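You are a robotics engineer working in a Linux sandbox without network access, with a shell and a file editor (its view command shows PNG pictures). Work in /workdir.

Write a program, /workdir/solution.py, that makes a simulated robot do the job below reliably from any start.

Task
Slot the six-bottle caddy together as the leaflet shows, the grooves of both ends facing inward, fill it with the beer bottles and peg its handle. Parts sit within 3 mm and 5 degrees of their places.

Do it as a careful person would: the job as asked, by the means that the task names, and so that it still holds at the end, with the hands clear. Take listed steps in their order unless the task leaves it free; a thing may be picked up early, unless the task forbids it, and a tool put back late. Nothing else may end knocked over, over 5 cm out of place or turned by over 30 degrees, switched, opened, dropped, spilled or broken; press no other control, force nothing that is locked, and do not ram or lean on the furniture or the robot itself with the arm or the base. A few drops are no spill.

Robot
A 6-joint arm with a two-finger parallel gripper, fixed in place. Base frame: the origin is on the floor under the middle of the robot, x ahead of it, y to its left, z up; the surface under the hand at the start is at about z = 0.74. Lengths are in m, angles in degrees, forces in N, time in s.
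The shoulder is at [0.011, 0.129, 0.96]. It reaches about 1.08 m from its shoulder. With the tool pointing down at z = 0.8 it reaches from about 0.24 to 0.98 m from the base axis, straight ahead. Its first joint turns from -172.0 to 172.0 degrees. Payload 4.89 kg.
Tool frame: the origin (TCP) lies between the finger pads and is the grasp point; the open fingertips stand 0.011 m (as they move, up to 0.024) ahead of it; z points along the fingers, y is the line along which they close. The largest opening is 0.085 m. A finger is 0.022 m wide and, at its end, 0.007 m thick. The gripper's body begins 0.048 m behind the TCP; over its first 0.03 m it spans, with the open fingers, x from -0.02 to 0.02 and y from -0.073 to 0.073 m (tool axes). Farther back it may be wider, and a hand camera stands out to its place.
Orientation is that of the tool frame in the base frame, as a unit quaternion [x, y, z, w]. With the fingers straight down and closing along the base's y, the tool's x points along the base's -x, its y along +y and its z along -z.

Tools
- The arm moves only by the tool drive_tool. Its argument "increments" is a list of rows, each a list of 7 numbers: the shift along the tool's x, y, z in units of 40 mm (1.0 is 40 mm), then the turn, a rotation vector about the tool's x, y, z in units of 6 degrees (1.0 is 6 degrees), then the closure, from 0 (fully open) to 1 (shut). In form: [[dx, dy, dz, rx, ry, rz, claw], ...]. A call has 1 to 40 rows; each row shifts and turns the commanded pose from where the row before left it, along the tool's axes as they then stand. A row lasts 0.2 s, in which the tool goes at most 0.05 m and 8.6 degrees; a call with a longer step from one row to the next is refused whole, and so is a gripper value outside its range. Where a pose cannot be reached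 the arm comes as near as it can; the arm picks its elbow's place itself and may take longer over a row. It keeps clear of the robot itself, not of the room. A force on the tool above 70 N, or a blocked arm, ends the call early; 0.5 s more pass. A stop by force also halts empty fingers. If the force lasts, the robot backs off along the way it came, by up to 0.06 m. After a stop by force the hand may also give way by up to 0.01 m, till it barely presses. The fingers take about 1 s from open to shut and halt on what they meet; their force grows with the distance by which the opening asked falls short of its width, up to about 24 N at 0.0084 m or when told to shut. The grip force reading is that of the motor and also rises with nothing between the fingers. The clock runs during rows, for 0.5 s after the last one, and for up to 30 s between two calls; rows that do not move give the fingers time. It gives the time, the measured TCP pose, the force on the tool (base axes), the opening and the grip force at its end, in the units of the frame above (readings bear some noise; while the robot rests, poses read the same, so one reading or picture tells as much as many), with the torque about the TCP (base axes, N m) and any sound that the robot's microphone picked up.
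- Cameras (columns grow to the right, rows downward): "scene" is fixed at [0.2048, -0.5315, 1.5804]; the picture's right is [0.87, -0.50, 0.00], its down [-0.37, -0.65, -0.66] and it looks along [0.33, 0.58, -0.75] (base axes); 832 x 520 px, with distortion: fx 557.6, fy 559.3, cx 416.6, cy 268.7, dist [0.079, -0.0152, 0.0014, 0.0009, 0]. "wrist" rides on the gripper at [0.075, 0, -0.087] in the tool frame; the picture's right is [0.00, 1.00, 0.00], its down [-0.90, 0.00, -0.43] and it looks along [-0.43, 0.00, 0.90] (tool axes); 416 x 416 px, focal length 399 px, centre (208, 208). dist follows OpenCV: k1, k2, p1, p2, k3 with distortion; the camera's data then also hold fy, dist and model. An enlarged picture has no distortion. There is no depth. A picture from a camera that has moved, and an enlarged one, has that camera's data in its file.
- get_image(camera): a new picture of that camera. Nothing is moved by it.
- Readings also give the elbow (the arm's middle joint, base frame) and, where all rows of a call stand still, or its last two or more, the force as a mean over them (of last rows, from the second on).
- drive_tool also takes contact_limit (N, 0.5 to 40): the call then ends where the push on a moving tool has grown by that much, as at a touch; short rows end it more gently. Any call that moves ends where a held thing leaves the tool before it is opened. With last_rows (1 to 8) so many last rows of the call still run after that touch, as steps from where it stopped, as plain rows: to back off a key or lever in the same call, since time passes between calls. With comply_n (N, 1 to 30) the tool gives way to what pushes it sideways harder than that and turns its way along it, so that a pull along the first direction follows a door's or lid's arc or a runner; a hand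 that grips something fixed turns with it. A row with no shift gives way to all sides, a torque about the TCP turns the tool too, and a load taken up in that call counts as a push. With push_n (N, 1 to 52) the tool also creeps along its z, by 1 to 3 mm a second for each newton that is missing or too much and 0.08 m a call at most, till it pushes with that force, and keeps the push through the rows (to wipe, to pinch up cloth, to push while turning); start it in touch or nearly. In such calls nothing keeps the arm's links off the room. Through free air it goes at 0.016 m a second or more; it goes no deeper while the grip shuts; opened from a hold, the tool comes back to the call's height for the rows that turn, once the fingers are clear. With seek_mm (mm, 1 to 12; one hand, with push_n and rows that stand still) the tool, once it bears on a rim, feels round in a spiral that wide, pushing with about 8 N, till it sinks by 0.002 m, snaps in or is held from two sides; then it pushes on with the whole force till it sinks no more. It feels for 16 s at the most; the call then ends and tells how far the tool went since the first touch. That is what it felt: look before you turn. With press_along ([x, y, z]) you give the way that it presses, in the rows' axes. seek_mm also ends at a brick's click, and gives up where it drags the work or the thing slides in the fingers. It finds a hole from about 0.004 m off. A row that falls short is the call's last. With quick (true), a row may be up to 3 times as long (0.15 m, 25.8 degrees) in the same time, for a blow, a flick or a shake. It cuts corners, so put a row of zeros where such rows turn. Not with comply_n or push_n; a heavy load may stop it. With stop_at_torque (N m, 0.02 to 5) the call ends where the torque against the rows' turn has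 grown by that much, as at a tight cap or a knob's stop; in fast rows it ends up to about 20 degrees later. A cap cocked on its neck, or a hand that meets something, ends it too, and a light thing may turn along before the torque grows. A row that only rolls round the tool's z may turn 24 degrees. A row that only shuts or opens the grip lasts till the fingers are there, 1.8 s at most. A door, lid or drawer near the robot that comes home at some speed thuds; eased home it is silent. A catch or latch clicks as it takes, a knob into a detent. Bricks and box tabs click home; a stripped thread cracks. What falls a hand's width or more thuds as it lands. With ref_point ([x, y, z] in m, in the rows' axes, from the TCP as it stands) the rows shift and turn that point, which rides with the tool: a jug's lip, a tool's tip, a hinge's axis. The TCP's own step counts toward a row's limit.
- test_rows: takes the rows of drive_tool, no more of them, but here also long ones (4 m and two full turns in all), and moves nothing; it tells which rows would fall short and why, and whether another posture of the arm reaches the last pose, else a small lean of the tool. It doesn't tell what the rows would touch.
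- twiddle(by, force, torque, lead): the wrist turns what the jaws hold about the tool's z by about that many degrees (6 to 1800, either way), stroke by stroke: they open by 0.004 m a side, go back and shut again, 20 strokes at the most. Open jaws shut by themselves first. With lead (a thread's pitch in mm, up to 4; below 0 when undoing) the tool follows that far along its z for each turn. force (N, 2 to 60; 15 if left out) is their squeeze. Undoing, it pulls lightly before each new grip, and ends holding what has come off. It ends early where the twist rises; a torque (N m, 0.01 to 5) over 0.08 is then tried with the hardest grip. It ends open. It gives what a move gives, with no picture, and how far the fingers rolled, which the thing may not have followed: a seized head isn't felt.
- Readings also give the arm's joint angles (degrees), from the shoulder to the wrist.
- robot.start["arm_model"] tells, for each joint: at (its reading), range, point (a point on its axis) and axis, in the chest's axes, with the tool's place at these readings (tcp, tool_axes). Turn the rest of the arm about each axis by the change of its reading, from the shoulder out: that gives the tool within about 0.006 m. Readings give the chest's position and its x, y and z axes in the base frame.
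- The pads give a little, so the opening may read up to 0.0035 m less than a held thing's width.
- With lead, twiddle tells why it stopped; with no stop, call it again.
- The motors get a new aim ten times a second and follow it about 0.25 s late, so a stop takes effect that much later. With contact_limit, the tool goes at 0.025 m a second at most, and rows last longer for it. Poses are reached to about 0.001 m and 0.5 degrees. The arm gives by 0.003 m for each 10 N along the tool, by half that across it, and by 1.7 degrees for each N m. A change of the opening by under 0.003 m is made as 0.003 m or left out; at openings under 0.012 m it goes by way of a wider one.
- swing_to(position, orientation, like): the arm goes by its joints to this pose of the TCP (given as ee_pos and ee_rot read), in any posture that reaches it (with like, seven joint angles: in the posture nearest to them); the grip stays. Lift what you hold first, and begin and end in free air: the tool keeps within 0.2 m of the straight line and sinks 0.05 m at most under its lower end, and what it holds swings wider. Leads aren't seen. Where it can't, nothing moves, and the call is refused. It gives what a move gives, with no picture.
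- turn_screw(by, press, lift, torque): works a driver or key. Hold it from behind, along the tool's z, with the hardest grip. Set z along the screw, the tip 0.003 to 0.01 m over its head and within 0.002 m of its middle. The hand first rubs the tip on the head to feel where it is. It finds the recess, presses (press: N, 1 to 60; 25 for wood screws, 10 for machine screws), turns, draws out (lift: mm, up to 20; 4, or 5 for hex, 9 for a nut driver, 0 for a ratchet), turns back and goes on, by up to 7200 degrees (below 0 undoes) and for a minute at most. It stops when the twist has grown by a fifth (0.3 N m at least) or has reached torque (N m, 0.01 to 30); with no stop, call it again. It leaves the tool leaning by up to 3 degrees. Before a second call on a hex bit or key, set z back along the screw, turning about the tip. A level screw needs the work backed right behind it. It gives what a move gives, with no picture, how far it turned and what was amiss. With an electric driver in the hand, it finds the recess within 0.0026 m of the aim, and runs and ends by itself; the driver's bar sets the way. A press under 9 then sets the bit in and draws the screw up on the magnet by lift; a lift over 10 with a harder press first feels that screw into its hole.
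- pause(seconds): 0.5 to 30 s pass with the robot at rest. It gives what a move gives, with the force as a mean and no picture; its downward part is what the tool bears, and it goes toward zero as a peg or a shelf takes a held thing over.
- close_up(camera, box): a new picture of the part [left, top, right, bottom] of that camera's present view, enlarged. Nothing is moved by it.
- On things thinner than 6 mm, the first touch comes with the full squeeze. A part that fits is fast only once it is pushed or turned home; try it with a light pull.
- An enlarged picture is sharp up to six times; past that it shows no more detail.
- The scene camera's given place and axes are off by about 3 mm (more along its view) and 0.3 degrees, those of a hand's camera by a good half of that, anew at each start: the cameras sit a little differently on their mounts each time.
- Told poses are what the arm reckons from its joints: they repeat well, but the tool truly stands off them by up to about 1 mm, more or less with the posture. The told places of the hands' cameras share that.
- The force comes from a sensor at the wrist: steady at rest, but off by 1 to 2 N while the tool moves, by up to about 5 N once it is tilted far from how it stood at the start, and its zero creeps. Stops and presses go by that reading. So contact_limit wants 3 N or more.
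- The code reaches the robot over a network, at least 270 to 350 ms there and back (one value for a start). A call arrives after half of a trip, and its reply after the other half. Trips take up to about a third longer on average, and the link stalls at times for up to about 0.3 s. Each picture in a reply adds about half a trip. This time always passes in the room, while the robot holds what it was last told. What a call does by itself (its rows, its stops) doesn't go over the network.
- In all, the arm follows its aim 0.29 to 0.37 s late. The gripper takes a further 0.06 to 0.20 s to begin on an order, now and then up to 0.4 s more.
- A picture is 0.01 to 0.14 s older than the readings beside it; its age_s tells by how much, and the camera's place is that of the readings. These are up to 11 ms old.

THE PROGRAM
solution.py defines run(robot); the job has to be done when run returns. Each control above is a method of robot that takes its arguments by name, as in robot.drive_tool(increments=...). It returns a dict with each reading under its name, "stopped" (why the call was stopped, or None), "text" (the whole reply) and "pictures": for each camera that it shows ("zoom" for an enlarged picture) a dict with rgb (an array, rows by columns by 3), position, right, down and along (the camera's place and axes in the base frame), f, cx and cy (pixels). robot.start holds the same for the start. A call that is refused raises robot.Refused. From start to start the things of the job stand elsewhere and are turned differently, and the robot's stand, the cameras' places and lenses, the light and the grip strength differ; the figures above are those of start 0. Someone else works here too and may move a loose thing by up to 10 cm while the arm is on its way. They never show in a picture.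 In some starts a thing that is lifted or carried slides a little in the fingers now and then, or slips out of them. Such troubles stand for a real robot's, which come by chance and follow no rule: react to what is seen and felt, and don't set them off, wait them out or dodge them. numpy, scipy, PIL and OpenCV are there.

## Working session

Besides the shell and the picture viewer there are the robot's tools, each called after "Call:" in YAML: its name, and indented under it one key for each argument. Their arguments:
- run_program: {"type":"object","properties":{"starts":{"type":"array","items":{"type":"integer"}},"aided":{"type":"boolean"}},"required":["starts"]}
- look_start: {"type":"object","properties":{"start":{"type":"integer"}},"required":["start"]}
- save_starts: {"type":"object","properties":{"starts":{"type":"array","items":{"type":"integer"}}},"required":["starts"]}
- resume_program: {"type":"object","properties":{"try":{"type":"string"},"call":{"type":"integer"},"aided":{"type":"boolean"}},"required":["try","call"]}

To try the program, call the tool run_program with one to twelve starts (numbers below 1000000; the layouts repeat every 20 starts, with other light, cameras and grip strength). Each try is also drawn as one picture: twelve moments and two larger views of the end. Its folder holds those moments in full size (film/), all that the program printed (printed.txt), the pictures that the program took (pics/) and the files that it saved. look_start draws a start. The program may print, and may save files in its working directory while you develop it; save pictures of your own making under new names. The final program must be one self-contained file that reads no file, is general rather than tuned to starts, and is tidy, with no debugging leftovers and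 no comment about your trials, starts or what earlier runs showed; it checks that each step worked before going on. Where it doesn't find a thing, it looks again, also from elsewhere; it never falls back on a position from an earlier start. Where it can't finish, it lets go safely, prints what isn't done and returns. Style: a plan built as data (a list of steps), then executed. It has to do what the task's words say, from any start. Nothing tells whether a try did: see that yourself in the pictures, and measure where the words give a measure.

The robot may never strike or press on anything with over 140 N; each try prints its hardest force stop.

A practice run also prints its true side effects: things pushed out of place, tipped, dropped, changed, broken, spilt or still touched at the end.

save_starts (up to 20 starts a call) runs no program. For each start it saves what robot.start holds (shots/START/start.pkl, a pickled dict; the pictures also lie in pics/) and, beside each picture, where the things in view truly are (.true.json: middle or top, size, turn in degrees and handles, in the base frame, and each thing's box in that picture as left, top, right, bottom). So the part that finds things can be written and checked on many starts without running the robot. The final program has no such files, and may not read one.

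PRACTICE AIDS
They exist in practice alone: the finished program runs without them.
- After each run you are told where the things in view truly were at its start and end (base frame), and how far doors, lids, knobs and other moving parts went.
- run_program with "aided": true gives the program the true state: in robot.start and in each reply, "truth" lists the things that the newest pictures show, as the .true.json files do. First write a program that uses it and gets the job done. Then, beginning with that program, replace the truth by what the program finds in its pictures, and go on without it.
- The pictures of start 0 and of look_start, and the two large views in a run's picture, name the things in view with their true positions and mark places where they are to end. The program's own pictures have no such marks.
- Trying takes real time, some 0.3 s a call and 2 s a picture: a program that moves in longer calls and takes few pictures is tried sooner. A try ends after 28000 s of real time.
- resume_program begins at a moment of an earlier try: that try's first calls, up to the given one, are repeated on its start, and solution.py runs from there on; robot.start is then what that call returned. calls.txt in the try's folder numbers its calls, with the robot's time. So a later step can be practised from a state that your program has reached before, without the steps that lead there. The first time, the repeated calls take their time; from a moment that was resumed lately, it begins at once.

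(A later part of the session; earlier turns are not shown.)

```bash
cd /workdir; cat src/c_vision.py
```

```text
# ---------------------------------------------------------------- pictures

class View:
    """One picture with the pose that the robot tells for its camera."""

    def __init__(self, picture):
        self.rgb = np.asarray(picture["rgb"])
        self.f, self.centre = picture["f"], np.array([picture["cx"], picture["cy"]])
        axes = np.column_stack([picture[k] for k in ("right", "down", "along")])
        self.told = np.eye(4)
        self.told[:3, :3] = Rotation.from_matrix(axes).as_matrix()
        self.told[:3, 3] = np.array(picture["position"]) * 1000
        self.camera, self.tool, self.subject, self.blockers = self.told, None, None, []
        self.size = np.array(self.rgb.shape[1::-1])
        self.tone = cv2.GaussianBlur(np.sqrt(self.rgb.astype(np.float32) + 8), (0, 0), 0.7)
        self.layers = [self.tone]

    def since(self, earlier):
        """This view without the edges that an earlier picture of the same place has too."""
        view = copy(self)
        view.layers = [self.tone] + ([self.tone - earlier.tone] if earlier else [])
        return view

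    def pixels(self, local):
        return self.centre + self.f * local[..., :2] / np.maximum(local[..., 2:], 1.0)

    def project(self, points):
        return self.pixels(apply(inverse(self.camera), points))

    def inside(self, pixels, margin=4):
        return np.all((pixels > margin) & (pixels < self.size - margin), axis=-1)

    def sample(self, pixels, image=None):
        """The picture's values on a 2-d grid of pixels."""
        grid = (pixels - 0.5).astype(np.float32)
        return cv2.remap(self.tone if image is None else image, grid[..., 0], grid[..., 1],
                         cv2.INTER_LINEAR, borderMode=cv2.BORDER_REPLICATE)


def hidden(points, eye, bodies, margin):
    """Which points lie behind one of the bodies, (shape, pose) pairs, seen from eye, by more than the margin."""
    result = np.zeros(len(points), bool)
    for shape, T in bodies:
        inv = inverse(T)
        start, ray = apply(inv, points), apply(inv, eye) - apply(inv, points)
        for planes in shape.solids:
            depth = start @ planes[:, :3].T + planes[:, 3] + margin
            rate = ray @ planes[:, :3].T
            cut = -depth / np.where(np.abs(rate) < 1e-9, 1e-9, rate)
            enter = np.where(rate < 0, cut, 0).max(1)
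            leave = np.where(rate >= 0, cut, 1).min(1)
            result |= np.maximum(enter, 0) < np.minimum(leave, 1)
    return result


def visible_edges(view, shape, T, blockers, spacing=5):
    """The edge points that the view shows, with their pixels, pixel normals, mm per pixel, weights and tangents."""
    local = inverse(view.camera) @ T
    scale = max(np.linalg.norm(local[:3, 3]), 150.0) / view.f
    points, tangents, counts = shape.outline(spacing * scale, inverse(local)[:3, 3])
    seen = apply(local, points)
    pixels = view.pixels(seen)
    along = view.pixels(apply(local, points + tangents)) - pixels
    scales = seen[:, 2] / view.f
    weights = 0.5 / np.sqrt(np.maximum(counts, 3)) / ((0.12 + 3e-4 * seen[:, 2]) ** 2 + (0.35 * scales) ** 2)
    keep = view.inside(pixels) & (seen[:, 2] > 20) & (np.linalg.norm(along, axis=1) * scales > 0.25)
    for bodies, margin in (([(shape, T)], 1.1), ([*blockers, *view.blockers], 0.2)):
        keep[keep] = ~hidden(apply(T, points[keep]), view.camera[:3, 3], bodies, margin)
    normals = unit(along[keep])[:, ::-1] * [-1, 1]
    return points[keep], pixels[keep], normals, scales[keep], weights[keep], tangents[keep]


def find_edges(view, pixels, normals, reach):
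    """The offset along each normal of the likeliest picture edge within reach, and its strength."""
    step = max(0.5, reach.max() / 40)
    count = int(np.ceil((reach.max() + 2) / step))
    offsets = np.arange(-count, count + 1) * step
    tangents = np.column_stack([normals[:, 1], -normals[:, 0]])
    line = pixels[:, None] + offsets[None, :, None] * normals[:, None]
    profiles = np.mean([[view.sample(line + s * tangents[:, None], layer) for layer in view.layers]
                        for s in (-3, -1.5, 0, 1.5, 3)], axis=0)
    slope = np.linalg.norm(profiles[:, :, 2:] - profiles[:, :, :-2], axis=3).min(0) / (2 * step)
    left, mid, right = slope[:, :-2], slope[:, 1:-1], slope[:, 2:]
    offsets = offsets[2:-2]
    near = np.exp(-1.5 * (offsets / reach[:, None]) ** 2) * (np.abs(offsets) <= reach[:, None])
    score = np.where((mid >= left) & (mid > right), np.sqrt(mid) * near, 0)
    rows, best = np.arange(len(pixels)), score.argmax(1)
    a, b, c = left[rows, best], mid[rows, best], right[rows, best]
    fine = np.clip(0.5 * (a - c) / np.minimum(a - 2 * b + c, -1e-6), -0.5, 0.5)
    return offsets[best] + fine * step, np.where(score[rows, best] > 0, b, 0)


@dataclass
class Fit:
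    """Fitted values and how sure they are; for each sighting, the edge points in view and those that agree."""
    values: np.ndarray
    spread: np.ndarray
    shown: np.ndarray
    agreed: np.ndarray
    pose: np.ndarray = None

    def support(self, which=slice(None)):
        return self.agreed[which].sum() / (self.shown[which].sum() + 3)

    def merit(self):
        return self.agreed.sum() * self.support()


def adjust(sightings, blockers, sigmas, reaches):
    """Finds the values that lay model edges on picture edges.

    A sighting is (view, shape, place); place(values) is the shape's pose as that view sees it.
    sigmas tell how far each value may be from zero, reaches how far (mm) each round looks.
    """
    sigmas = np.array(sigmas, float)
    free = np.flatnonzero(sigmas > 0)
    values, spread = np.zeros(len(sigmas)), sigmas.copy()
    for reach in reaches:
        found = []
        for k, (view, shape, place) in enumerate(sightings):
            fellows = [(s, at(values)) for v, s, at in sightings if v.rgb is view.rgb and at is not place]
            points, pixels, normals, scales, weights, _ = visible_edges(view, shape, place(values), [*blockers, *fellows])
            if len(points):
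                offsets, strength = find_edges(view, pixels, normals, np.maximum(reach / scales, 1.5))
                goal = (pixels * normals).sum(1) + offsets
                found.append((view, place, points, normals, goal, scales, weights, strength, np.full(len(goal), k)))
        if not found:
            return Fit(values, spread, np.zeros(len(sightings)), np.zeros(len(sightings)))

        def misses(v):
            return np.concatenate([((view.project(apply(place(v), points)) * normals).sum(1) - goal) * scales
                                   for view, place, points, normals, goal, scales, *_ in found])

        scales, weights, strength, owner = (np.concatenate([f[k] for f in found]) for k in (5, 6, 7, 8))
        trust = np.clip((strength - 0.04) / 0.2, 0, 1)
        noise = np.hypot(0.15, 0.35 * scales)
        miss = misses(values)
        slopes = np.column_stack([(misses(values + 0.01 * np.eye(len(values))[k]) - miss) / 0.01 for k in free])
        change = np.zeros(len(free))
        for width in (1.0, 0.6, 0.4, 0.3, 0.3, 0.3):
            rest = miss + slopes @ change
            weight = weights * trust / (1 + (rest / np.maximum(width * reach, noise)) ** 2) ** 2
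            normal = slopes.T @ (slopes * weight[:, None]) + np.diag(sigmas[free] ** -2)
            change = -np.linalg.solve(normal, slopes.T @ (weight * miss) + values[free] / sigmas[free] ** 2)
        values[free] += change
    spread[free] = np.sqrt(np.diag(np.linalg.inv(normal)))
    agree = (np.abs(miss + slopes @ change) < np.hypot(0.5, 0.8 * scales)) * np.clip(2 * trust, 0, 1)
    return Fit(values, spread, *(np.bincount(owner, w, len(sightings)) for w in (np.ones(len(owner)), agree)))


NEAR, WIDE = (3.5, 2.5, 1.5, 1, 0.8), (8, 5, 3, 2, 1.2, 0.8)
FLAT = (6, 6, 0.5, 0, 0, 3)


def fit_pose(views, shape, guess, sigmas, blockers=(), reaches=NEAR, pivot=None):
    """The pose near guess at which the shape matches the views; sigmas are in the pivot's axes, or in level ones."""
    def place(values):
        return about_frame(levelled(guess) if pivot is None else pivot, values) @ guess

    fit = adjust([(view, shape, place) for view in views], blockers, sigmas, reaches)
    fit.pose = place(fit.values)
    return fit


def edge_directions(layers, blur):
    """How strongly and in which direction edges run that all layers have, as doubled-angle vectors."""
    slopes = np.array([[cv2.Sobel(layer, -1, k, 1 - k, scale=0.125) for k in (0, 1)] for layer in layers])
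    (xx, xy), (_, yy) = np.einsum("aijk,bijk->abij", slopes[0], slopes[0])
    energy = (slopes ** 2).sum((1, 4)).min(0)
    weight = energy / (energy + 0.06) / (xx + yy + 1e-6)
    return cv2.GaussianBlur(np.dstack([(yy - xx) * weight, -2 * xy * weight]), (0, 0), blur)


def apart(shape, poses, distance, count):
    """The first few of the poses that lie well apart."""
    chosen = []
    for T in poses:
        if len(chosen) < count and all(travel(shape, T, other) > distance for other in chosen):
            chosen.append(T)
    return chosen


def scour(views, shape, guess, spans, sigmas, blockers=(), pivot=None):
    """Fits of the shape at the likeliest poses within those spans of guess, which are taken like the sigmas."""
    pivot, rng, models = levelled(guess) if pivot is None else pivot, np.random.default_rng(0), []
    for view in views:
        points, _, _, scales, _, tangents = visible_edges(view, shape, guess, blockers, 8)
        if len(points):
            field = edge_directions(view.layers, 1.1 / scales.mean())
            models.append((view, np.stack([points, points + tangents]), field))
    tries = np.zeros((1, 6))
    for share in (1, 0.15, 0.05):
        jitter = rng.uniform(-share, share, (6000, 6)) * spans
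        tries = np.r_[tries, np.clip(rng.choice(tries, len(jitter)) + jitter, -np.array(spans), spans)]
        turns, moves = Rotation.from_rotvec(np.radians(tries[:, 3:])), np.tile(np.eye(4), (len(tries), 1, 1))
        moves[:, :3, :3], moves[:, :3, 3] = turns.as_matrix(), turns.apply(tries[:, :3])
        poses, scores = pivot @ moves @ inverse(pivot) @ guess, np.zeros(len(tries))
        for view, points, field in models:
            local = inverse(view.camera) @ poses
            here, ahead = view.pixels(points[:, None] @ local[:, :3, :3].transpose(0, 2, 1) + local[:, None, :3, 3])
            angle = 2 * np.arctan2(*np.moveaxis(ahead - here, 2, 0))
            scores += (view.sample(here, field) * np.dstack([np.cos(angle), np.sin(angle)])).sum((1, 2))
        order = np.argsort(-scores)[:150]
        tries = tries[order]
    return [fit_pose(views, shape, T, sigmas, blockers, NEAR[1:], pivot) for T in apart(shape, poses[order], 2, 4)]


def likeliest(*arguments):
    return max(scour(*arguments), key=Fit.merit)


def edge_field(view, xs, ys, z, cell):
    """The edge directions on the level z, on a grid."""
    fine = [(v[:, None] + np.array([-1, 1]) * cell / 4).ravel().astype(np.float32) for v in (xs, ys)]
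    to_camera = inverse(view.camera).astype(np.float32)
    pixels = view.pixels(fine[0][:, None, None] * to_camera[:3, 0] + fine[1][None, :, None] * to_camera[:3, 1]
                         + z * to_camera[:3, 2] + to_camera[:3, 3])
    field = edge_directions([view.sample(pixels, layer) for layer in view.layers], 1.2) * view.inside(pixels)[..., None]
    return cv2.resize(field, (len(ys), len(xs)), interpolation=cv2.INTER_AREA)


def search(views, shape, stances, xs, ys, cell, count):
    """The poses, out of the stances moved anywhere within xs and ys, at which the views best show the shape."""
    pad = int(max(np.abs(apply(T, shape.skin)[:, :2]).max() for T in stances) / cell) + 2
    grid = [np.arange(low - pad * cell, high + (pad + 1) * cell, cell) for low, high in (xs, ys)]
    rows, columns = (len(g) - 2 * pad for g in grid)
    middle = np.array([np.mean(xs), np.mean(ys), 0])
    fields, found = {}, []
    for stance in stances:
        score, T = np.zeros((rows, columns), np.float32), shifted(stance, middle)
        for view in views:
            eye = view.camera[:3, 3]
            points, tangents, _ = shape.outline(2.5 * cell, apply(inverse(T), eye))
            chosen = np.linspace(0, len(points) - 1, min(len(points), 160)).astype(int)
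            points, tangents = apply(T, points[chosen]), tangents[chosen] @ T[:3, :3].T
            keep = ~hidden(points, eye, [(shape, T)], 1.1)
            for point, tangent in zip(points[keep], tangents[keep]):
                level = round(point[2] / cell) * cell
                if (view, level) not in fields:
                    fields[view, level] = cv2.split(edge_field(view, *grid, level, cell))
                slant = (point - eye) / (point[2] - eye[2])
                i, j = np.clip(np.round((point - middle + slant * (level - point[2]))[:2] / cell).astype(int) + pad,
                               0, 2 * pad)
                angle = 2 * np.arctan2(*(tangent - slant * tangent[2])[1::-1])
                for field, share in zip(fields[view, level], (np.cos(angle), np.sin(angle))):
                    cv2.scaleAdd(field[i:i + rows, j:j + columns], share, score, score)
        peaks = np.argwhere(score == cv2.dilate(score, np.ones((7, 7))))
        for i, j in peaks[np.argsort(-score[tuple(peaks.T)])[:count]]:
            found.append((score[i, j], shifted(stance, [grid[0][i + pad], grid[1][j + pad], 0])))
    return apart(shape, [T for _, T in sorted(found, key=first, reverse=True)], 4 * cell, count)


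def travel(shape, A, B):
    """The farthest that any point of the shape lies apart between two poses."""
    return np.linalg.norm(apply(A, shape.skin) - apply(B, shape.skin), axis=1).max()


def spot(views, shape, stances, xs, ys, cell, blockers=(), count=4):
    """Fits of the shape at the likeliest places within xs and ys, the best first."""
    fits = []
    for T in search(views, shape, stances, xs, ys, cell, count):
        finer = [pose(yaw=turn) @ shifted(T, -T[:3, 3] * [1, 1, 0]) for turn in range(-3, 4)]
        T, = search(views, shape, finer, about(3 * cell, T[0, 3]), about(3 * cell, T[1, 3]), 2, 1)
        fits.append(fit_pose(views, shape, T, (6, 6, 3, 0, 0, 3), blockers))
        fits[-1].pose[2, 3] = T[2, 3]
    return sorted(fits, key=Fit.merit, reverse=True)


def reddish(view, distance):
    """The pixels of narrow things, about that far away, that are more wine-red than what surrounds them."""
    red = cv2.GaussianBlur(np.log(view.tone) @ np.float32([1.4, -2.4, 1]), (0, 0), 0.5 * view.f / distance)
    wide, narrow = (cv2.getStructuringElement(cv2.MORPH_ELLIPSE, (int(mm * view.f / distance) | 1,) * 2) for mm in (22, 4))
    return cv2.morphologyEx(np.uint8(cv2.morphologyEx(red, cv2.MORPH_TOPHAT, wide) > 0.05), cv2.MORPH_OPEN, narrow)


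def rays(view, pixels):
    return unit(np.c_[(pixels - view.centre) / view.f, np.ones(len(pixels))]) @ view.camera[:3, :3].T


def overlap(view, mask, shape, T):
    """How well the shape at T and the mask's pixels round it cover each other, from 0 to 1."""
    eye, outline = view.camera[:3, 3], view.project(apply(T, shape.skin))
    margin = 0.3 * np.ptp(outline, axis=0).max()
    pixels = np.mgrid[0:1:40j, 0:1:40j].reshape(2, -1).T * (np.ptp(outline, axis=0) + 2 * margin) + outline.min(0) - margin
    covered = hidden(eye + 2000 * rays(view, pixels), eye, [(shape, T)], 0)
    marked = (view.sample(pixels[None], mask)[0] > 0) & view.inside(pixels)
    return (covered & marked).sum() / (covered | marked).sum()


def spot_reddish(view, shape, stances, possible):
    """The possible poses, out of the stances moved anywhere, of a small reddish shape; the likeliest first."""
    eye, found = view.camera[:3, 3], []
    distance = (stances[0][2, 3] - eye[2]) / view.camera[2, 2]
    mask, middles = reddish(view, distance), [apply(T, shape.skin).mean(0) for T in stances]
    _, _, stats, centres = cv2.connectedComponentsWithStats(mask)
    areas = stats[:, cv2.CC_STAT_AREA] * (distance / view.f) ** 2
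    for ray in rays(view, centres + 0.5)[(areas > 70) & (areas < 900)]:
        poses = (shifted(T, eye + ray * (middle[2] - eye[2]) / ray[2] - middle) for T, middle in zip(stances, middles))
        found += sorted(((overlap(view, mask, shape, T), T) for T in poses if possible(T)), key=first)[-1:]
    return [T for score, T in sorted(found, key=first, reverse=True) if score > 0.45]
```

```bash
cd /workdir; cat src/d_arm.py src/e_room.py src/f_parts.py
```

```text
# ---------------------------------------------------------------- the arm

DOWN = np.diag([-1.0, 1.0, -1.0, 1.0])
MOUNT = np.array([[0, -0.9027, -0.4303, 75.0], [1, 0, 0, 0], [0, -0.4303, 0.9027, -87.4], [0, 0, 0, 1]])
BASE = np.array([60.0, 0.0, 960.0])
UPPER_ARM, FOREARM, WRIST_SIDE, WRIST_STEP, HAND_LENGTH = 425.0, 392.0, 134.0, 99.8, 242.0
LINK_RADIUS, FULL_OPENING, SENSOR_BACK = 55.0, 85.0, 142.0


def tool_pose(position, yaw=0.0, lean=0.0):
    """Fingers down, closing along the yawed y, the camera at -x; a lean above zero points them away from it."""
    return pose(*position, yaw) @ DOWN @ motion([0, 0, 0, 0, -lean, 0])


def wrist_axes(position, pointing):
    """The wrist's place from the base, the axis of the shoulder and that of the middle wrist joint."""
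    wrist = position - HAND_LENGTH * pointing - BASE
    swing = np.arctan2(wrist[1], wrist[0]) - np.arcsin(min(1.0, WRIST_SIDE / np.hypot(*wrist[:2])))
    across = np.array([-np.sin(swing), np.cos(swing), 0])
    return wrist, across, unit(np.cross(pointing, across))


def roll(T):
    """The last joint's angle."""
    middle = wrist_axes(T[:3, 3], T[:3, 2])[2]
    return np.degrees(np.arctan2(middle @ T[:3, 1], -middle @ T[:3, 0]))


def rolled(position, pointing, angle):
    """The tool pose with the last joint at that angle."""
    T, x = pose(*position), -wrist_axes(position, pointing)[2]
    T[:3, :3] = np.column_stack([x, np.cross(pointing, x), pointing])
    return T @ pose(yaw=angle)


def skeleton(T):
    """The corners of the arm from the shoulder to the hand; None where the pose is out of easy reach."""
    wrist, across, middle = wrist_axes(T[:3, 3], T[:3, 2])
    tip, ahead = wrist - WRIST_STEP * middle, np.cross(across, UP)
    span = np.hypot(tip @ ahead, tip[2])
    if not 230 < span < 806 or tip @ ahead < 90 or abs(roll(T)) > 168 or abs(across @ T[:3, 2]) > 0.9:
        return None
    rise = np.arctan2(tip[2], tip @ ahead) + np.arccos((UPPER_ARM ** 2 + span ** 2 - FOREARM ** 2) / (2 * UPPER_ARM * span))
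    elbow, side = UPPER_ARM * (np.cos(rise) * ahead + np.sin(rise) * UP), WRIST_SIDE * across
    return BASE + np.array([side, elbow + side, elbow, tip - side, tip, wrist, wrist + 60 * T[:3, 2]])


def robot_bodies(T, opening):
    """The whole robot as it hides things from a camera that stands apart."""
    links, corners = Shape(), skeleton(T)
    if corners is not None:
        ball = unit(np.array([way for way in product((-1, 0, 1), repeat=3) if any(way)]))
        for a, b, radius in zip(corners, corners[1:], (60, 60, 48, 48, 46, 44)):
            hull = ConvexHull(np.concatenate([a + radius * ball, b + radius * ball]))
            links.solids.append(np.unique(hull.equations.round(6), axis=0))
    return [(fingers(round(opening), 2.0), T), (PALM, T), (links, np.eye(4))]


def between(A, B, step=40.0, turn=7.0):
    """Evenly spaced poses after A up to B."""
    change = vector(inverse(A) @ B)
    count = max(1, int(np.ceil(max(np.linalg.norm(change[:3]) / step, np.linalg.norm(change[3:]) / turn))))
    return [A @ motion(change * k / count) for k in range(1, count + 1)]


def arc(A, B):
    """Poses after A up to B that swing round the base and keep the last joint within its range."""
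    def state(T):
        out = T[:3, 3] - BASE
        return np.r_[np.hypot(*out[:2]), np.arctan2(out[1], out[0]), out[2], roll(T), T[:3, 2]]

    a, b = state(A), state(B)
    count = int(np.linalg.norm((b - a) / [30, 30 / a[0], 30, 6, 0.1, 0.1, 0.1])) + 1
    states = (a + (b - a) * k / count for k in range(1, count))
    return [rolled(BASE + [s[0] * np.cos(s[1]), s[0] * np.sin(s[1]), s[2]], unit(s[4:]), s[3]) for s in states] + [B]


class Arm:
    """Moves the tool and takes pictures; poses are in the frame in which the hand camera is placed."""

    def __init__(self, robot):
        self.robot, self.reply = robot, {}
        self.pose, self.offset = np.eye(4), np.zeros(3)
        self.hand_fix, self.scene_fix = np.eye(4), np.eye(4)
        self.asked = FULL_OPENING
        self.scene = robot.start["pictures"]["scene"]
        self.note(robot.start)
        self.hand_view(robot.start["pictures"]["wrist"], 1.0)

    def note(self, reply):
        self.pose = self.pose.copy()
        if list(reply["ee_rot"]) != list(self.reply.get("ee_rot", ())):
            self.pose[:3, :3] = Rotation.from_quat(reply["ee_rot"]).as_matrix()
        self.pose[:3, 3] = np.array(reply["ee_pos"]) * 1000 + self.offset
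        self.force = np.array(reply["contact_force"])
        self.torque = reply["wrist_torque"] + np.cross(self.pose[:3, 2] * SENSOR_BACK / 1000, self.force)
        self.width, self.reply = reply["width"] * 1000, reply

    def drive(self, path, **options):
        """Runs the tool through the poses of path, one row each; tells why it stopped early, if it did."""
        claw = float(np.clip(1 - self.asked / FULL_OPENING, 0, 1))
        rows = [[*map(float, vector(inverse(a) @ b) / [40, 40, 40, 6, 6, 6]), claw]
                for a, b in zip([self.pose] + path, path)]
        for k in range(0, len(rows), 40):
            self.note(self.robot.drive_tool(increments=rows[k:k + 40], **options))
            if self.reply["stopped"]:
                break
        return self.reply["stopped"]

    def move(self, target, step=10.0, **options):
        return self.drive(between(self.pose, target, step, step / 4), **options)

    def shift(self, offset, step=10.0, **options):
        return self.move(shifted(self.pose, offset), step, **options)

    def pads(self):
        """The level frame between the pads, about whose y a held part can turn."""
        return levelled(along(self.pose, z=14))

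    def grip(self, opening):
        self.asked = opening
        self.drive([self.pose])

    def hand_view(self, picture, gain=0.2):
        view = View(picture)
        view.camera, view.tool = view.told @ self.hand_fix, view.told @ inverse(MOUNT)
        view.blockers = [(fingers(round(self.width), 2.0), view.tool)]
        self.offset += gain * (view.tool[:3, 3] - np.array(self.reply["ee_pos"]) * 1000 - self.offset)
        self.pose = view.tool
        return view

    def zoom(self, camera, pixels, size, least):
        """An enlarged picture of the box round the pixels, in a picture of that size."""
        low, high = pixels.min(0), pixels.max(0)
        sides = np.clip((high - low) * 1.1, least, size).astype(int)
        corner = np.clip((low + high - sides) / 2, 0, size - sides).astype(int)
        return self.robot.close_up(camera=camera, box=[*map(int, corner), *map(int, corner + sides)])["pictures"]["zoom"]

    def look(self, points=None, least=110):
        """A picture from the hand camera, enlarged round the points if there are any."""
        if points is None:
            return self.hand_view(self.robot.get_image(camera="wrist")["pictures"]["wrist"])
        local = apply(inverse(self.pose @ MOUNT @ self.hand_fix), points)
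        pixels = np.clip(208 + 399.2 * local[:, :2] / np.maximum(local[:, 2:], 1), 0, 416)
        return self.hand_view(self.zoom("wrist", pixels, np.array([416, 416]), least))

    def look_from_afar(self, points):
        """An enlarged picture of the points from the scene camera."""
        whole = View(self.scene)
        whole.camera = self.scene_fix @ whole.told
        view = View(self.zoom("scene", whole.project(points), whole.size, 80))
        view.camera, view.blockers = self.scene_fix @ view.told, robot_bodies(self.pose, self.width)
        view.subject = points
        return view


# ---------------------------------------------------------------- routes

CRUISE_Z = 1010.0


@dataclass(eq=False)
class Thing:
    shape: Shape
    pose: np.ndarray
    kind: object = None
    home: tuple = None       # its tray and its place there
    base: object = None      # the tray or the caddy's floor that it now sits on
    seat: np.ndarray = None  # its place on the floor, once it is built in


class Room:
    """What stands where, and ways for the hand through it; a load is a thing with its pose in the tool frame."""

    def __init__(self):
        self.things = [Thing(TABLE, pose(z=TABLE_Z))]

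    def add(self, *fields):
        self.things.append(Thing(*fields))
        return self.things[-1]

    def bodies(self, *but):
        return [(thing.shape, thing.pose) for thing in self.things if thing not in but]

    def gaps(self, poses, opening, load=None, but=(), most=40.0):
        """For each tool pose, how far robot and load stay from everything; below zero in touch or out of reach."""
        skin = np.concatenate([PALM.skin, fingers(round(opening)).skin]
                              + ([apply(load[1], load[0].shape.skin)] if load else []))
        bodies = [(shape, inverse(T), apply(T, shape.skin))
                  for shape, T in self.bodies(*but, *(load or ())[:1])]
        lows, highs = (np.array([pick(points, axis=0) for _, _, points in bodies]) for pick in (np.min, np.max))
        result = np.full(len(poses), most)
        for k, T in enumerate(poses):
            corners = skeleton(T)
            if corners is None:
                result[k] = -1000
                continue
            links = spaced(np.stack([corners[2:-1], corners[3:]], 1), 30.0)[0]
            for points, radius in ((apply(T, skin), 0), (links, LINK_RADIUS)):
                reach = most + radius
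                for b in np.flatnonzero(np.all((lows < points.max(0) + reach) & (highs > points.min(0) - reach), 1)):
                    near = points[np.all((points > lows[b] - reach) & (points < highs[b] + reach), 1)]
                    local = apply(bodies[b][1], near).T
                    for planes in bodies[b][0].solids if len(near) else ():
                        result[k] = min(result[k], (planes[:, :3] @ local + planes[:, 3:]).max(0).min() - radius)
        return result

    def route(self, start, goal, opening, load=None):
        """Rows from start to goal, high above the table where the reach allows, and slower close to things."""
        ends = self.gaps([start, goal], opening, load)
        if ends[1] < 0:
            return None
        for stops in self.detours(start, goal, load):
            path = [start]
            for stop in stops + [goal]:
                path += arc(path[-1], stop) if travel(PALM, path[-1], stop) > 0.01 else []
            if any(skeleton(T) is None for T in path[1:]):
                continue
            gaps = self.gaps(path, opening, load)
            aside = np.array([[np.hypot(*(T - end)[:2, 3]) + abs(roll(T) - roll(end)) for end in (start, goal)]
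                              for T in path])
            if np.all(gaps >= np.minimum(15, (np.minimum(ends - 1, 1.5) + 0.3 * aside).min(1))):
                steps = np.clip(np.minimum(gaps[:-1], gaps[1:]), 8, 40)
                return [T for a, b, step in zip(path, path[1:], steps) for T in between(a, b, step, step / 5)] + [goal]
        return None

    def detours(self, start, goal, load):
        """Lists of stops between start and goal, the plainest first."""
        if travel(PALM, start, goal) < 100:
            yield []
        skin = np.concatenate([fingers(0).skin] + ([apply(load[1], load[0].shape.skin)] if load else []))
        hang = max(T[2, 3] - apply(T, skin)[:, 2].min() for T in (start, goal))
        lowest = max(start[2, 3], goal[2, 3])
        heights = [*np.arange(CRUISE_Z + hang, lowest, -30), lowest]
        for height, inward in product(heights, (0, 100, 200)):
            up, down = (raised(T, height) for T in (start, goal))
            yield [up, drawn_in(up, height, inward), drawn_in(down, height, inward), down]


def raised(T, height):
    """T lifted toward that height as far as the arm reaches."""
    for z in np.arange(height, T[2, 3], -10):
        if skeleton(lifted := shifted(T, UP * (z - T[2, 3]))) is not None:
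            return lifted
    return T


def drawn_in(T, height, least):
    """T at that height, drawn toward the base by least or as much more as the arm needs."""
    inward = unit((BASE - T[:3, 3]) * [1, 1, 0])
    for way in range(least, 400, 10):
        moved = rolled(T[:3, 3] + inward * way + UP * (height - T[2, 3]), T[:3, 2], roll(T))
        if skeleton(moved) is not None:
            return moved
    return T


# ---------------------------------------------------------------- the parts

@dataclass(eq=False)
class Kind:
    """How one kind of part is handled."""
    name: str
    shape: Shape
    width: float      # between the pads
    opening: float    # of the fingers as they come and go
    grips: list       # tool poses in the part's frame, the best first
    turns: tuple      # turns about z that leave the part the same
    lift: float       # takes it clear of its tray
    tips: np.ndarray  # its leading corners
    push: float       # seats it, in N

    def turned(self, T):
        return [T @ pose(yaw=turn) for turn in self.turns]

    def is_round(self):
        return self.turns is ROUND

    def rests(self):
        """The poses, on the level z = 0, in which a stray part can still be taken."""
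        poses = [pose(yaw=a) for a in range(0, 360 // len(self.turns), 8)]
        if self.is_round():
            poses = [np.eye(4)] + [pose(yaw=a) @ LYING for a in range(0, 360, 15)]
        return [shifted(T, -UP * apply(T, self.shape.skin)[:, 2].min()) for T in poses]


def grips(x, depth, leans, yaws=(0,)):
    """Tool poses with the fingertips that deep below the part's origin."""
    return [along(tool_pose([x, 0, -depth], yaw, lean), z=-fingertip(10)) for lean in leans for yaw in yaws]


def corner_grips(leans):
    """Tool poses that take a lying peg's head with the pads' lowest corners, leaning so far once it is upright."""
    return [along(tool_pose([5, 0, -7], 0, lean), x=11, z=-fingertip(10)) for lean in leans]


def corners(xs, ys, z):
    return np.array(list(product(xs, ys, [z])), float)


LYING = motion([0, 0, 0, 0, 90, 0])
ROUND, LEANS = tuple(range(0, 360, 30)), (0, -15, 15, -28, 28)
ENDS = Kind("end", END, 12, 34, grips(0, 42 - END_TOP, (*LEANS, -40, 40), (90, -90)), (0,), 26,
            corners([0], about(45), -TENON), 10)
MAPLE, RED = (Kind(name, SLAT, 6, 22, grips(-28, 15, LEANS), (0, 180), 16, corners(about(100), [0], -28), 5)
              for name in ("maple slat", "red slat"))
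LONG = Kind("long divider", LONG_DIVIDER, 9, 26, grips(15, 24, LEANS), (0, 180), 16, corners(about(93), [0], -66), 8)
SHORT = Kind("short divider", SHORT_DIVIDER, 9, 18, grips(20, 12, (-25,)) + grips(-20, 12, (25,)), (0, 180), 16,
             corners(about(40), [0], -60), 5)
BOTTLES = Kind("bottle", BOTTLE, 26.5, 48, grips(0, 22, LEANS), ROUND, 14, corners([0], [0], -166), 8)
HANDLES = Kind("handle", HANDLE, 14.6, 26, grips(-22, 15, (25, 12, 0)) + grips(-22, 15, (0, -15), (180,)), (0, 180), 20,
               corners([HANDLE_HALF], [0], -HANDLE_HEIGHT / 2), 0)
PEGS = Kind("peg", PEG, 13, 28, grips(0, 10, (0,)) + corner_grips((45, 55, 35, 65)), ROUND, 26,
            corners([0], [0], -43.5), 12)
SECOND_HOLDS = grips(HANDLE_HALF - 65, 15, (0, -15, 15), (180,)) + grips(HANDLE_HALF - 65, 15, (15, 0))
SIDE_HOLDS = [along(tool_pose([5, 0, -22], 0, lean), x=-11, z=-fingertip(10)) @ pose(yaw=turn)
              for lean in (92, 105, 120) for turn in (0, 180)]

# What each tray holds, in the frame of the middle of its top.
BOARD_TRAY = ([(MAPLE, pose(41, y, 19)) for y in range(-102, 69, 34)]
              + [(LONG, pose(-138, 0, 57, 90)), (SHORT, pose(-94, -73, 51, 90)), (SHORT, pose(-94, 73, 51, 90)),
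                 (ENDS, pose(59, 118, 0, -90))])
BOTTLE_TRAY = ([(BOTTLES, pose(x, y, 160)) for y in (18, -58) for x in (-101, -1, 99)]
               + [(PEGS, pose(x, 78, 28)) for x in (-51, 49)]
               + [(HANDLES, pose(-1, 121, 29)), (ENDS, pose(59, -126, 0, 90))])


def assembly(members):
    """One shape out of (shape, pose) pairs."""
    whole = Shape()
    for shape, T in members:
        whole.add(shape, T)
    return whole
```

```bash
cd /workdir; cat src/g1_site.py
```

```text
# ---------------------------------------------------------------- moving and seeing

class Trouble(Exception):
    """A step did not work out."""

    def __init__(self, text, thing=None):
        super().__init__(text)
        self.thing = thing


class Missing(Trouble):
    """A thing is not where it was last known to be."""


class Awkward(Trouble):
    """No grip on a part, as it lies, takes it to its place."""


# How far a fit may move a thing: three shifts and three turns.
AT_REST, ASKEW = (1.5, 1.5, 0.3, 0.1, 0.1, 0.5), (3, 3, 2, 3, 3, 3)
IN_HAND, SLID = (0.7, 0.8, 0.4, 0.2, 0.6, 0.2), (1.5, 0.8, 3, 0.2, 2, 0.2)
LEANING = (0.3, 0.3, 0.1, 0.1, 0.7, 0.2)
GROUP, SCENE = (1.5, 1.5, 0.7, 0.08, 0.08, 1), (1.5, 1.5, 1.5, 0.12, 0.12, 0.12)
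SIDES = ((0, 0), (60, 0), (-60, 0), (0, -25), (120, 0), (-120, 0))


def vantage(target, distance, yaw, lean=0.0):
    """The tool pose that has the target a little above the middle of the hand camera's picture."""
    T = tool_pose([0, 0, 0], yaw, lean)
    camera = T @ MOUNT
    return shifted(T, target - unit(camera[:3, 2] - 0.15 * camera[:3, 1]) * distance - camera[:3, 3])


class Site:
    """The arm, what it holds and what it knows of the table."""

    def __init__(self, robot):
        self.arm, self.room = Arm(robot), Room()
        self.floor, self.trays, self.rise = None, [], 0.0
        self.load, self.gripped, self.backdrop = None, None, None
        self.surveys, self.ends_lean = 0, False

    def members(self, base):
        return [thing for thing in self.room.things if thing.base is base]

    def built(self, *kinds):
        return [thing for thing in self.members(self.floor) if thing.kind in kinds or not kinds]

    def spare(self, kind):
        return [thing for thing in self.room.things if thing.kind is kind and thing.base is not self.floor]

    def group(self, base, *but):
        """The floor or a tray with the parts that are firm on it, as one shape, and everything else."""
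        wobbly = (BOTTLES,) if base is self.floor else (ENDS, PEGS)
        firm = [base] + [thing for thing in self.members(base) if thing not in but and thing.kind not in wobbly]
        shape = assembly((thing.shape, inverse(base.pose) @ thing.pose) for thing in firm)
        return shape, self.room.bodies(*but, *firm)

    def move_group(self, base, T):
        change = T @ inverse(base.pose)
        for thing in (base, *self.members(base)):
            thing.pose = change @ thing.pose

    def level(self, base):
        return (FLOOR_Z if base is self.floor else TRAY_Z) + self.rise

    def check(self, stopped):
        """Passes on why a move stopped, unless the part has gone from the fingers."""
        if self.load:
            part, hold = self.load
            part.pose = self.arm.pose @ hold
            if self.arm.width < part.kind.width / 2:
                self.load, self.backdrop = None, None
                raise Missing(f"the {part.kind.name} slipped out of the fingers", part)
        return stopped

    def go(self, goal):
        path = self.room.route(self.arm.pose, goal, self.arm.width, self.load)
        if path is None:
            raise Trouble("no clear way for the hand")
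        if self.check(self.arm.drive(path)):
            raise Trouble("the hand met something on its way")

    def shift(self, offset, step=10.0, **options):
        return self.check(self.arm.shift(offset, step, **options))

    def tour(self, goals, clearance=20):
        """Takes the hand to each of those poses that it can get to."""
        for T in goals:
            if self.room.gaps([T], self.arm.width, self.load)[0] > clearance and \
                    self.room.route(self.arm.pose, T, self.arm.width, self.load):
                self.go(T)
                yield T

    def visit(self, target, distance, sides):
        return self.tour(vantage(target, distance, *side) for side in sides)

    def park(self):
        """Takes the hand up and out of the scene camera's way."""
        self.go(tool_pose([380, -np.sign(self.arm.scene["position"][1]) * 250, 1150]))

    def survey(self):
        """Finds the floor and both trays with what they hold; each new survey looks from elsewhere."""
        arm, self.room, self.trays = self.arm, Room(), []
        x, aside = 430 + 45 * (self.surveys % 4), 70 * (-1) ** self.surveys * (self.surveys > 0)
        self.surveys += 1
        stops = sorted((-280, 90, 460), reverse=bool(arm.pose[1, 3] > 90))
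        views = [arm.look() for _ in self.tour(tool_pose([x, y + aside, 1190]) for y in stops)]

        def find(shape, z, turn, what):
            fit = spot(views, shape, [pose(z=z, yaw=a) for a in range(0, turn, 4)], (400, 950), (-550, 700), 5)[0]
            if fit.support() < 0.3:
                raise Trouble(f"{what} was not found")
            return fit.pose

        floor = find(FLOOR, FLOOR_Z, 180, "the caddy's floor")
        self.floor = self.room.add(FLOOR, floor @ pose(yaw=0 if floor[:3, 0] @ (floor[:3, 3] - BASE) > 0 else 180))
        self.room.add(LEAFLET, pose(*floor[:2, 3], TABLE_Z))
        for contents in (BOARD_TRAY, BOTTLE_TRAY):
            tray = self.room.add(TRAY, np.eye(4))
            for kind, seat in contents:
                self.room.add(kind.shape, seat, kind, (tray, seat), tray)
            self.move_group(tray, find(self.group(tray)[0], TRAY_Z, 360, "a tray"))
            self.trays.append(tray)
        self.calibrate()
        views = [self.find_group(tray) for tray in self.trays]
        if None in views:
            raise Trouble("a tray has moved")
        self.tell_slats(views[0])

    def tell_slats(self, view):
        """Two slats are clearly redder than the others."""
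        def redness(slat):
            points = apply(slat.pose, corners(np.linspace(-80, 80, 9), [0], 0))
            red, green, blue = np.median(view.sample(view.project(points)[None])[0], axis=0)
            return red / (green + blue)

        slats = sorted(self.spare(MAPLE), key=redness)
        if redness(slats[-2]) < redness(slats[-3]) + 0.08:
            raise Trouble("the red slats were not found")
        slats[-1].kind = slats[-2].kind = RED

    def calibrate(self):
        """Finds how both cameras truly sit, from the floor seen from several sides."""
        arm, floor = self.arm, self.floor.pose
        others = self.room.bodies(self.floor)
        sides = ((340, 0, -25), (430, 60, 18), (450, 100, 0), (220, 100, 0), (220, 0, 0), (220, -100, 0),
                 (450, -100, 0), (430, -60, 18))
        views = [arm.look(apply(floor, FLOOR.skin)) for _ in self.tour(vantage(floor[:3, 3], *side) for side in sides)]

        def seen_by(view):
            return lambda v: view.camera @ inverse(view.told @ motion(v[6:])) @ floor @ motion(v[:6])

        fit = adjust([(view, FLOOR, seen_by(view)) for view in views], others,
                     (5, 5, 0.3, 0.05, 0.05, 3, 2, 2, 2, 0.25, 0.25, 0.25), (11, *WIDE))
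        if len(views) < 3 or min(map(fit.support, range(len(views)))) < 0.4:
            raise Trouble("the caddy's floor has moved")
        arm.hand_fix, floor = motion(fit.values[6:]), floor @ motion(fit.values[:6])
        self.floor.pose, self.rise = floor, floor[2, 3] - FLOOR_Z
        self.park()
        arm.scene_fix = np.eye(4)
        view = arm.look_from_afar(apply(floor, FLOOR.skin * 1.2))
        guess, = search([view], FLOOR, [shifted(floor, -floor[:3, 3] * [1, 1, 0])], about(25, floor[0, 3]),
                        about(25, floor[1, 3]), 2, 1)
        fit = fit_pose([view], FLOOR, guess, (3, 3, 3, 0.2, 0.2, 0.3), others)
        if fit.support() < 0.3:
            raise Trouble("the caddy's floor has moved")
        arm.scene_fix = floor @ inverse(fit.pose)

    def views(self, *things):
        """A picture from the hand and one from afar that shows those things, framed like the backdrop if there is one."""
        near = self.arm.look()
        self.check(None)
        points = np.concatenate([apply(thing.pose, thing.shape.skin) for thing in things])
        return near, self.arm.look_from_afar(self.backdrop.subject if self.backdrop else points)

    def sight(self, base, *loose, broadside=False):
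        """Measures a group, the loose (thing, sigmas) and the held part against each other with both cameras.

        Tells for each loose thing how well it was seen.
        """
        loose = list(loose) + ([(self.load[0], IN_HAND)] if self.load else [])
        ends = [thing for thing in self.members(base) if thing.kind is ENDS]
        views = self.views(base, *ends, *(thing for thing, _ in loose))
        ends = ends if base is self.floor and self.ends_lean else []
        for end in ends:
            upright = base.pose @ end.seat
            found = likeliest(views, END, upright, (1, 1, 1, 0, 3, 0), (1, 1, 1, 0, 1, 0), self.room.bodies(end)).pose
            end.pose = upright @ motion(vector(inverse(upright) @ found) * [0, 0, 0, 0, 1, 0])
        loose = [(end, LEANING) for end in ends] + loose
        supports = self.match(base, loose, *views)
        if self.backdrop and self.new_hold(*views, broadside):
            supports = self.match(base, loose, *views)
        return supports[len(ends):]

    def match(self, base, loose, near, far):
        """The fit behind sight; it also sets the far view's camera right."""
        things = [thing for thing, _ in loose]
        shape, others = self.group(base, *things)
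        origin = pose(*base.pose[:2, 3], self.level(base), heading(base.pose))
        starts = [origin] + [thing.pose for thing in things]
        pivots = [levelled(T) for T in starts]
        if self.load:
            starts[-1], pivots[-1] = self.arm.pose @ self.gripped, self.arm.pads()

        def placer(k, pivot, start):
            return lambda v: about_frame(pivot, v[6 * k:6 * k + 6]) @ start

        def from_afar(place):
            return lambda v: about_frame(origin, v[:6]) @ place(v)

        shapes = [shape] + [thing.shape for thing in things]
        places = [placer(k, *pair) for k, pair in enumerate(zip(pivots, starts), 1)]
        fars = [far] * len(things) + [far.since(self.backdrop)]
        sightings = [sighting for shape, place, view in zip(shapes, places, fars)
                     for sighting in ((near, shape, place), (view, shape, from_afar(place)))]
        sigmas = np.concatenate([SCENE, GROUP, *(s for _, s in loose)])
        fit = adjust(sightings, others, sigmas, NEAR)
        if min(fit.support(0), fit.support(1)) < 0.75:
            wider = adjust(sightings, others, sigmas, (12, *WIDE))
            if (wider.agreed - fit.agreed)[:2].sum() > 0.15 * fit.shown[:2].sum() + 8:
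                fit = wider
        if base is self.floor and fit.support(0) + fit.support(1) < 1.1:
            raise Missing("the caddy is not where it was", base)
        poses = [place(fit.values) for place in places]
        if fit.support(slice(2)) > 0.4:
            self.move_group(base, poses[0])
        for thing, T in zip(things, poses[1:]):
            thing.pose = T
        if self.load:
            self.load = things[-1], inverse(self.arm.pose) @ poses[-1]
        far.camera = inverse(about_frame(origin, fit.values[:6])) @ far.camera
        return [fit.support(slice(2 * k, 2 * k + 2)) for k in range(1, len(shapes))]

    def new_hold(self, near, far, broadside):
        """Looks for a hold that fits the views better, as after a slide in the fingers; tells whether it took one."""
        part, pads = self.load[0], self.arm.pads()
        views, others = (near, far.since(self.backdrop)), self.room.bodies(part)
        now = fit_pose(views, part.shape, part.pose, IN_HAND, others, NEAR[-1:], pads)

        def gain(fit):
            """How many more edge points agree than it takes to be sure; the far view tells most."""
            needed = min(8 + 0.08 * now.shown[1], 3 * travel(part.shape, fit.pose, now.pose) - 7 if broadside else np.inf)
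            near_gain = (fit.agreed - fit.shown - now.agreed + now.shown)[0]
            return fit.agreed[1] - now.agreed[1] + near_gain - max(needed, 0) if fit.support(1) > 0.5 else -1

        spans = (60 if broadside and not part.kind.is_round() else 4, 0, 20, 0, 20, 0)
        best = max(scour(views, part.shape, part.pose, spans, SLID, others, pads), key=gain)
        if gain(best) > 0 or broadside:
            self.gripped = inverse(self.arm.pose) @ (best if gain(best) > 0 else now).pose
        return gain(best) > 0

    def find_group(self, base):
        """Looks for the caddy or a tray round its last place, from one side after another; gives the view that shows it."""
        shape, others = self.group(base)
        stances = [pose(z=self.level(base), yaw=heading(base.pose) + turn) for turn in range(-44, 45, 4)]
        for _ in self.visit(base.pose[:3, 3], 520, SIDES):
            views = [self.arm.look(), self.arm.look_from_afar(apply(base.pose, circle(300, 50, 8)))]
            fit = spot(views, shape, stances, *(about(140, v) for v in base.pose[:2, 3]), 4, others)[0]
            if fit.support() > 0.5:
                self.move_group(base, fit.pose)
                return views[0]
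        return None

    def find_part(self, part):
        """Looks for a part in its tray and where it was last, then round that place, and then round its tray."""
        (tray, seat), last = part.home, part.pose
        part.pose = tray.pose @ seat
        self.find_group(tray)
        for T in [tray.pose @ seat] + [last] * (part.base is not tray):
            if self.confirm(part, [T], (4, 4, 4, 8, 8, 0) if part.kind.is_round() else (70, 2, 35, 5, 22, 1), ASKEW):
                return
        ring = sorted(apply(tray.pose, circle(200, 0, 8)), key=lambda place: np.linalg.norm(place - last[:3, 3]))
        for sides, (x, y, _) in product((SIDES, SIDES[::-1]), [last[:3, 3], *ring]):
            for _ in islice(self.visit(np.array([x, y, TABLE_Z]), 400, sides), 1):
                for T in self.strays(part, self.arm.look(), x, y):
                    ways = [T] + [along(T, z=-40) @ motion([0, 0, 0, 180, 0, 0])] * int(part.kind is PEGS and T[2, 2] < 0.5)
                    if self.confirm(part, ways, (4, 4, 0, 0, 0, 8), FLAT):
                        return
        raise Trouble(f"the {part.kind.name} was not found again")

    def strays(self, part, view, x, y):
        """The poses round that place at which the view may show the part; pegs are told by their colour."""
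        others = self.room.bodies(part, *self.trays)
        stances = [shifted(T, UP * (z + self.rise)) for T in part.kind.rests() for z in (TABLE_Z, TRAY_Z)]

        def possible(T):
            points = apply(T, part.shape.skin)
            middle = points.mean(0, keepdims=True)
            on_tray = any(np.all(np.abs(apply(inverse(tray.pose), middle)[0, :2]) < (154, 144)) for tray in self.trays)
            rests = abs((TRAY_Z if on_tray else TABLE_Z) + self.rise - points[:, 2].min()) < 5
            return rests and not hidden(middle, view.camera[:3, 3], [*others, *view.blockers], 0)[0]

        if part.kind is PEGS:
            return spot_reddish(view, PEG, stances, possible)
        fits = spot([view], part.shape, stances, about(130, x), about(130, y), 2.5, others, 8)
        return (fit.pose for fit in fits if fit.support() > 0.5 and possible(fit.pose))

    def confirm(self, part, guesses, spans, sigmas):
        """Takes the best pose round the guesses as the part's if it holds from close by, from two sides."""
        points = apply(guesses[0], part.shape.skin)
        distance = 240 + np.ptp(points, axis=0).max() * 0.7
        views = [self.arm.look(points, 160) for _ in islice(self.visit(points.mean(0), distance, SIDES[1:]), 2)]
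        if len(views) < 2:
            return False
        others = self.room.bodies(part, *self.trays)
        fit = max((likeliest(views, part.shape, T, spans, sigmas, others) for T in guesses), key=Fit.merit)
        coloured = part.kind is not PEGS or all(overlap(v, reddish(v, distance), PEG, fit.pose) > 0.45 for v in views)
        log('  confirm', [v.n for v in views], vector(fit.pose), fit.agreed / (fit.shown + 3), np.array([overlap(v, reddish(v, distance), part.shape, fit.pose) for v in views]))
        if fit.support() > (0.55 if part.kind.is_round() else 0.68) and coloured:
            part.pose, part.base = fit.pose, None
        return part.pose is fit.pose
```

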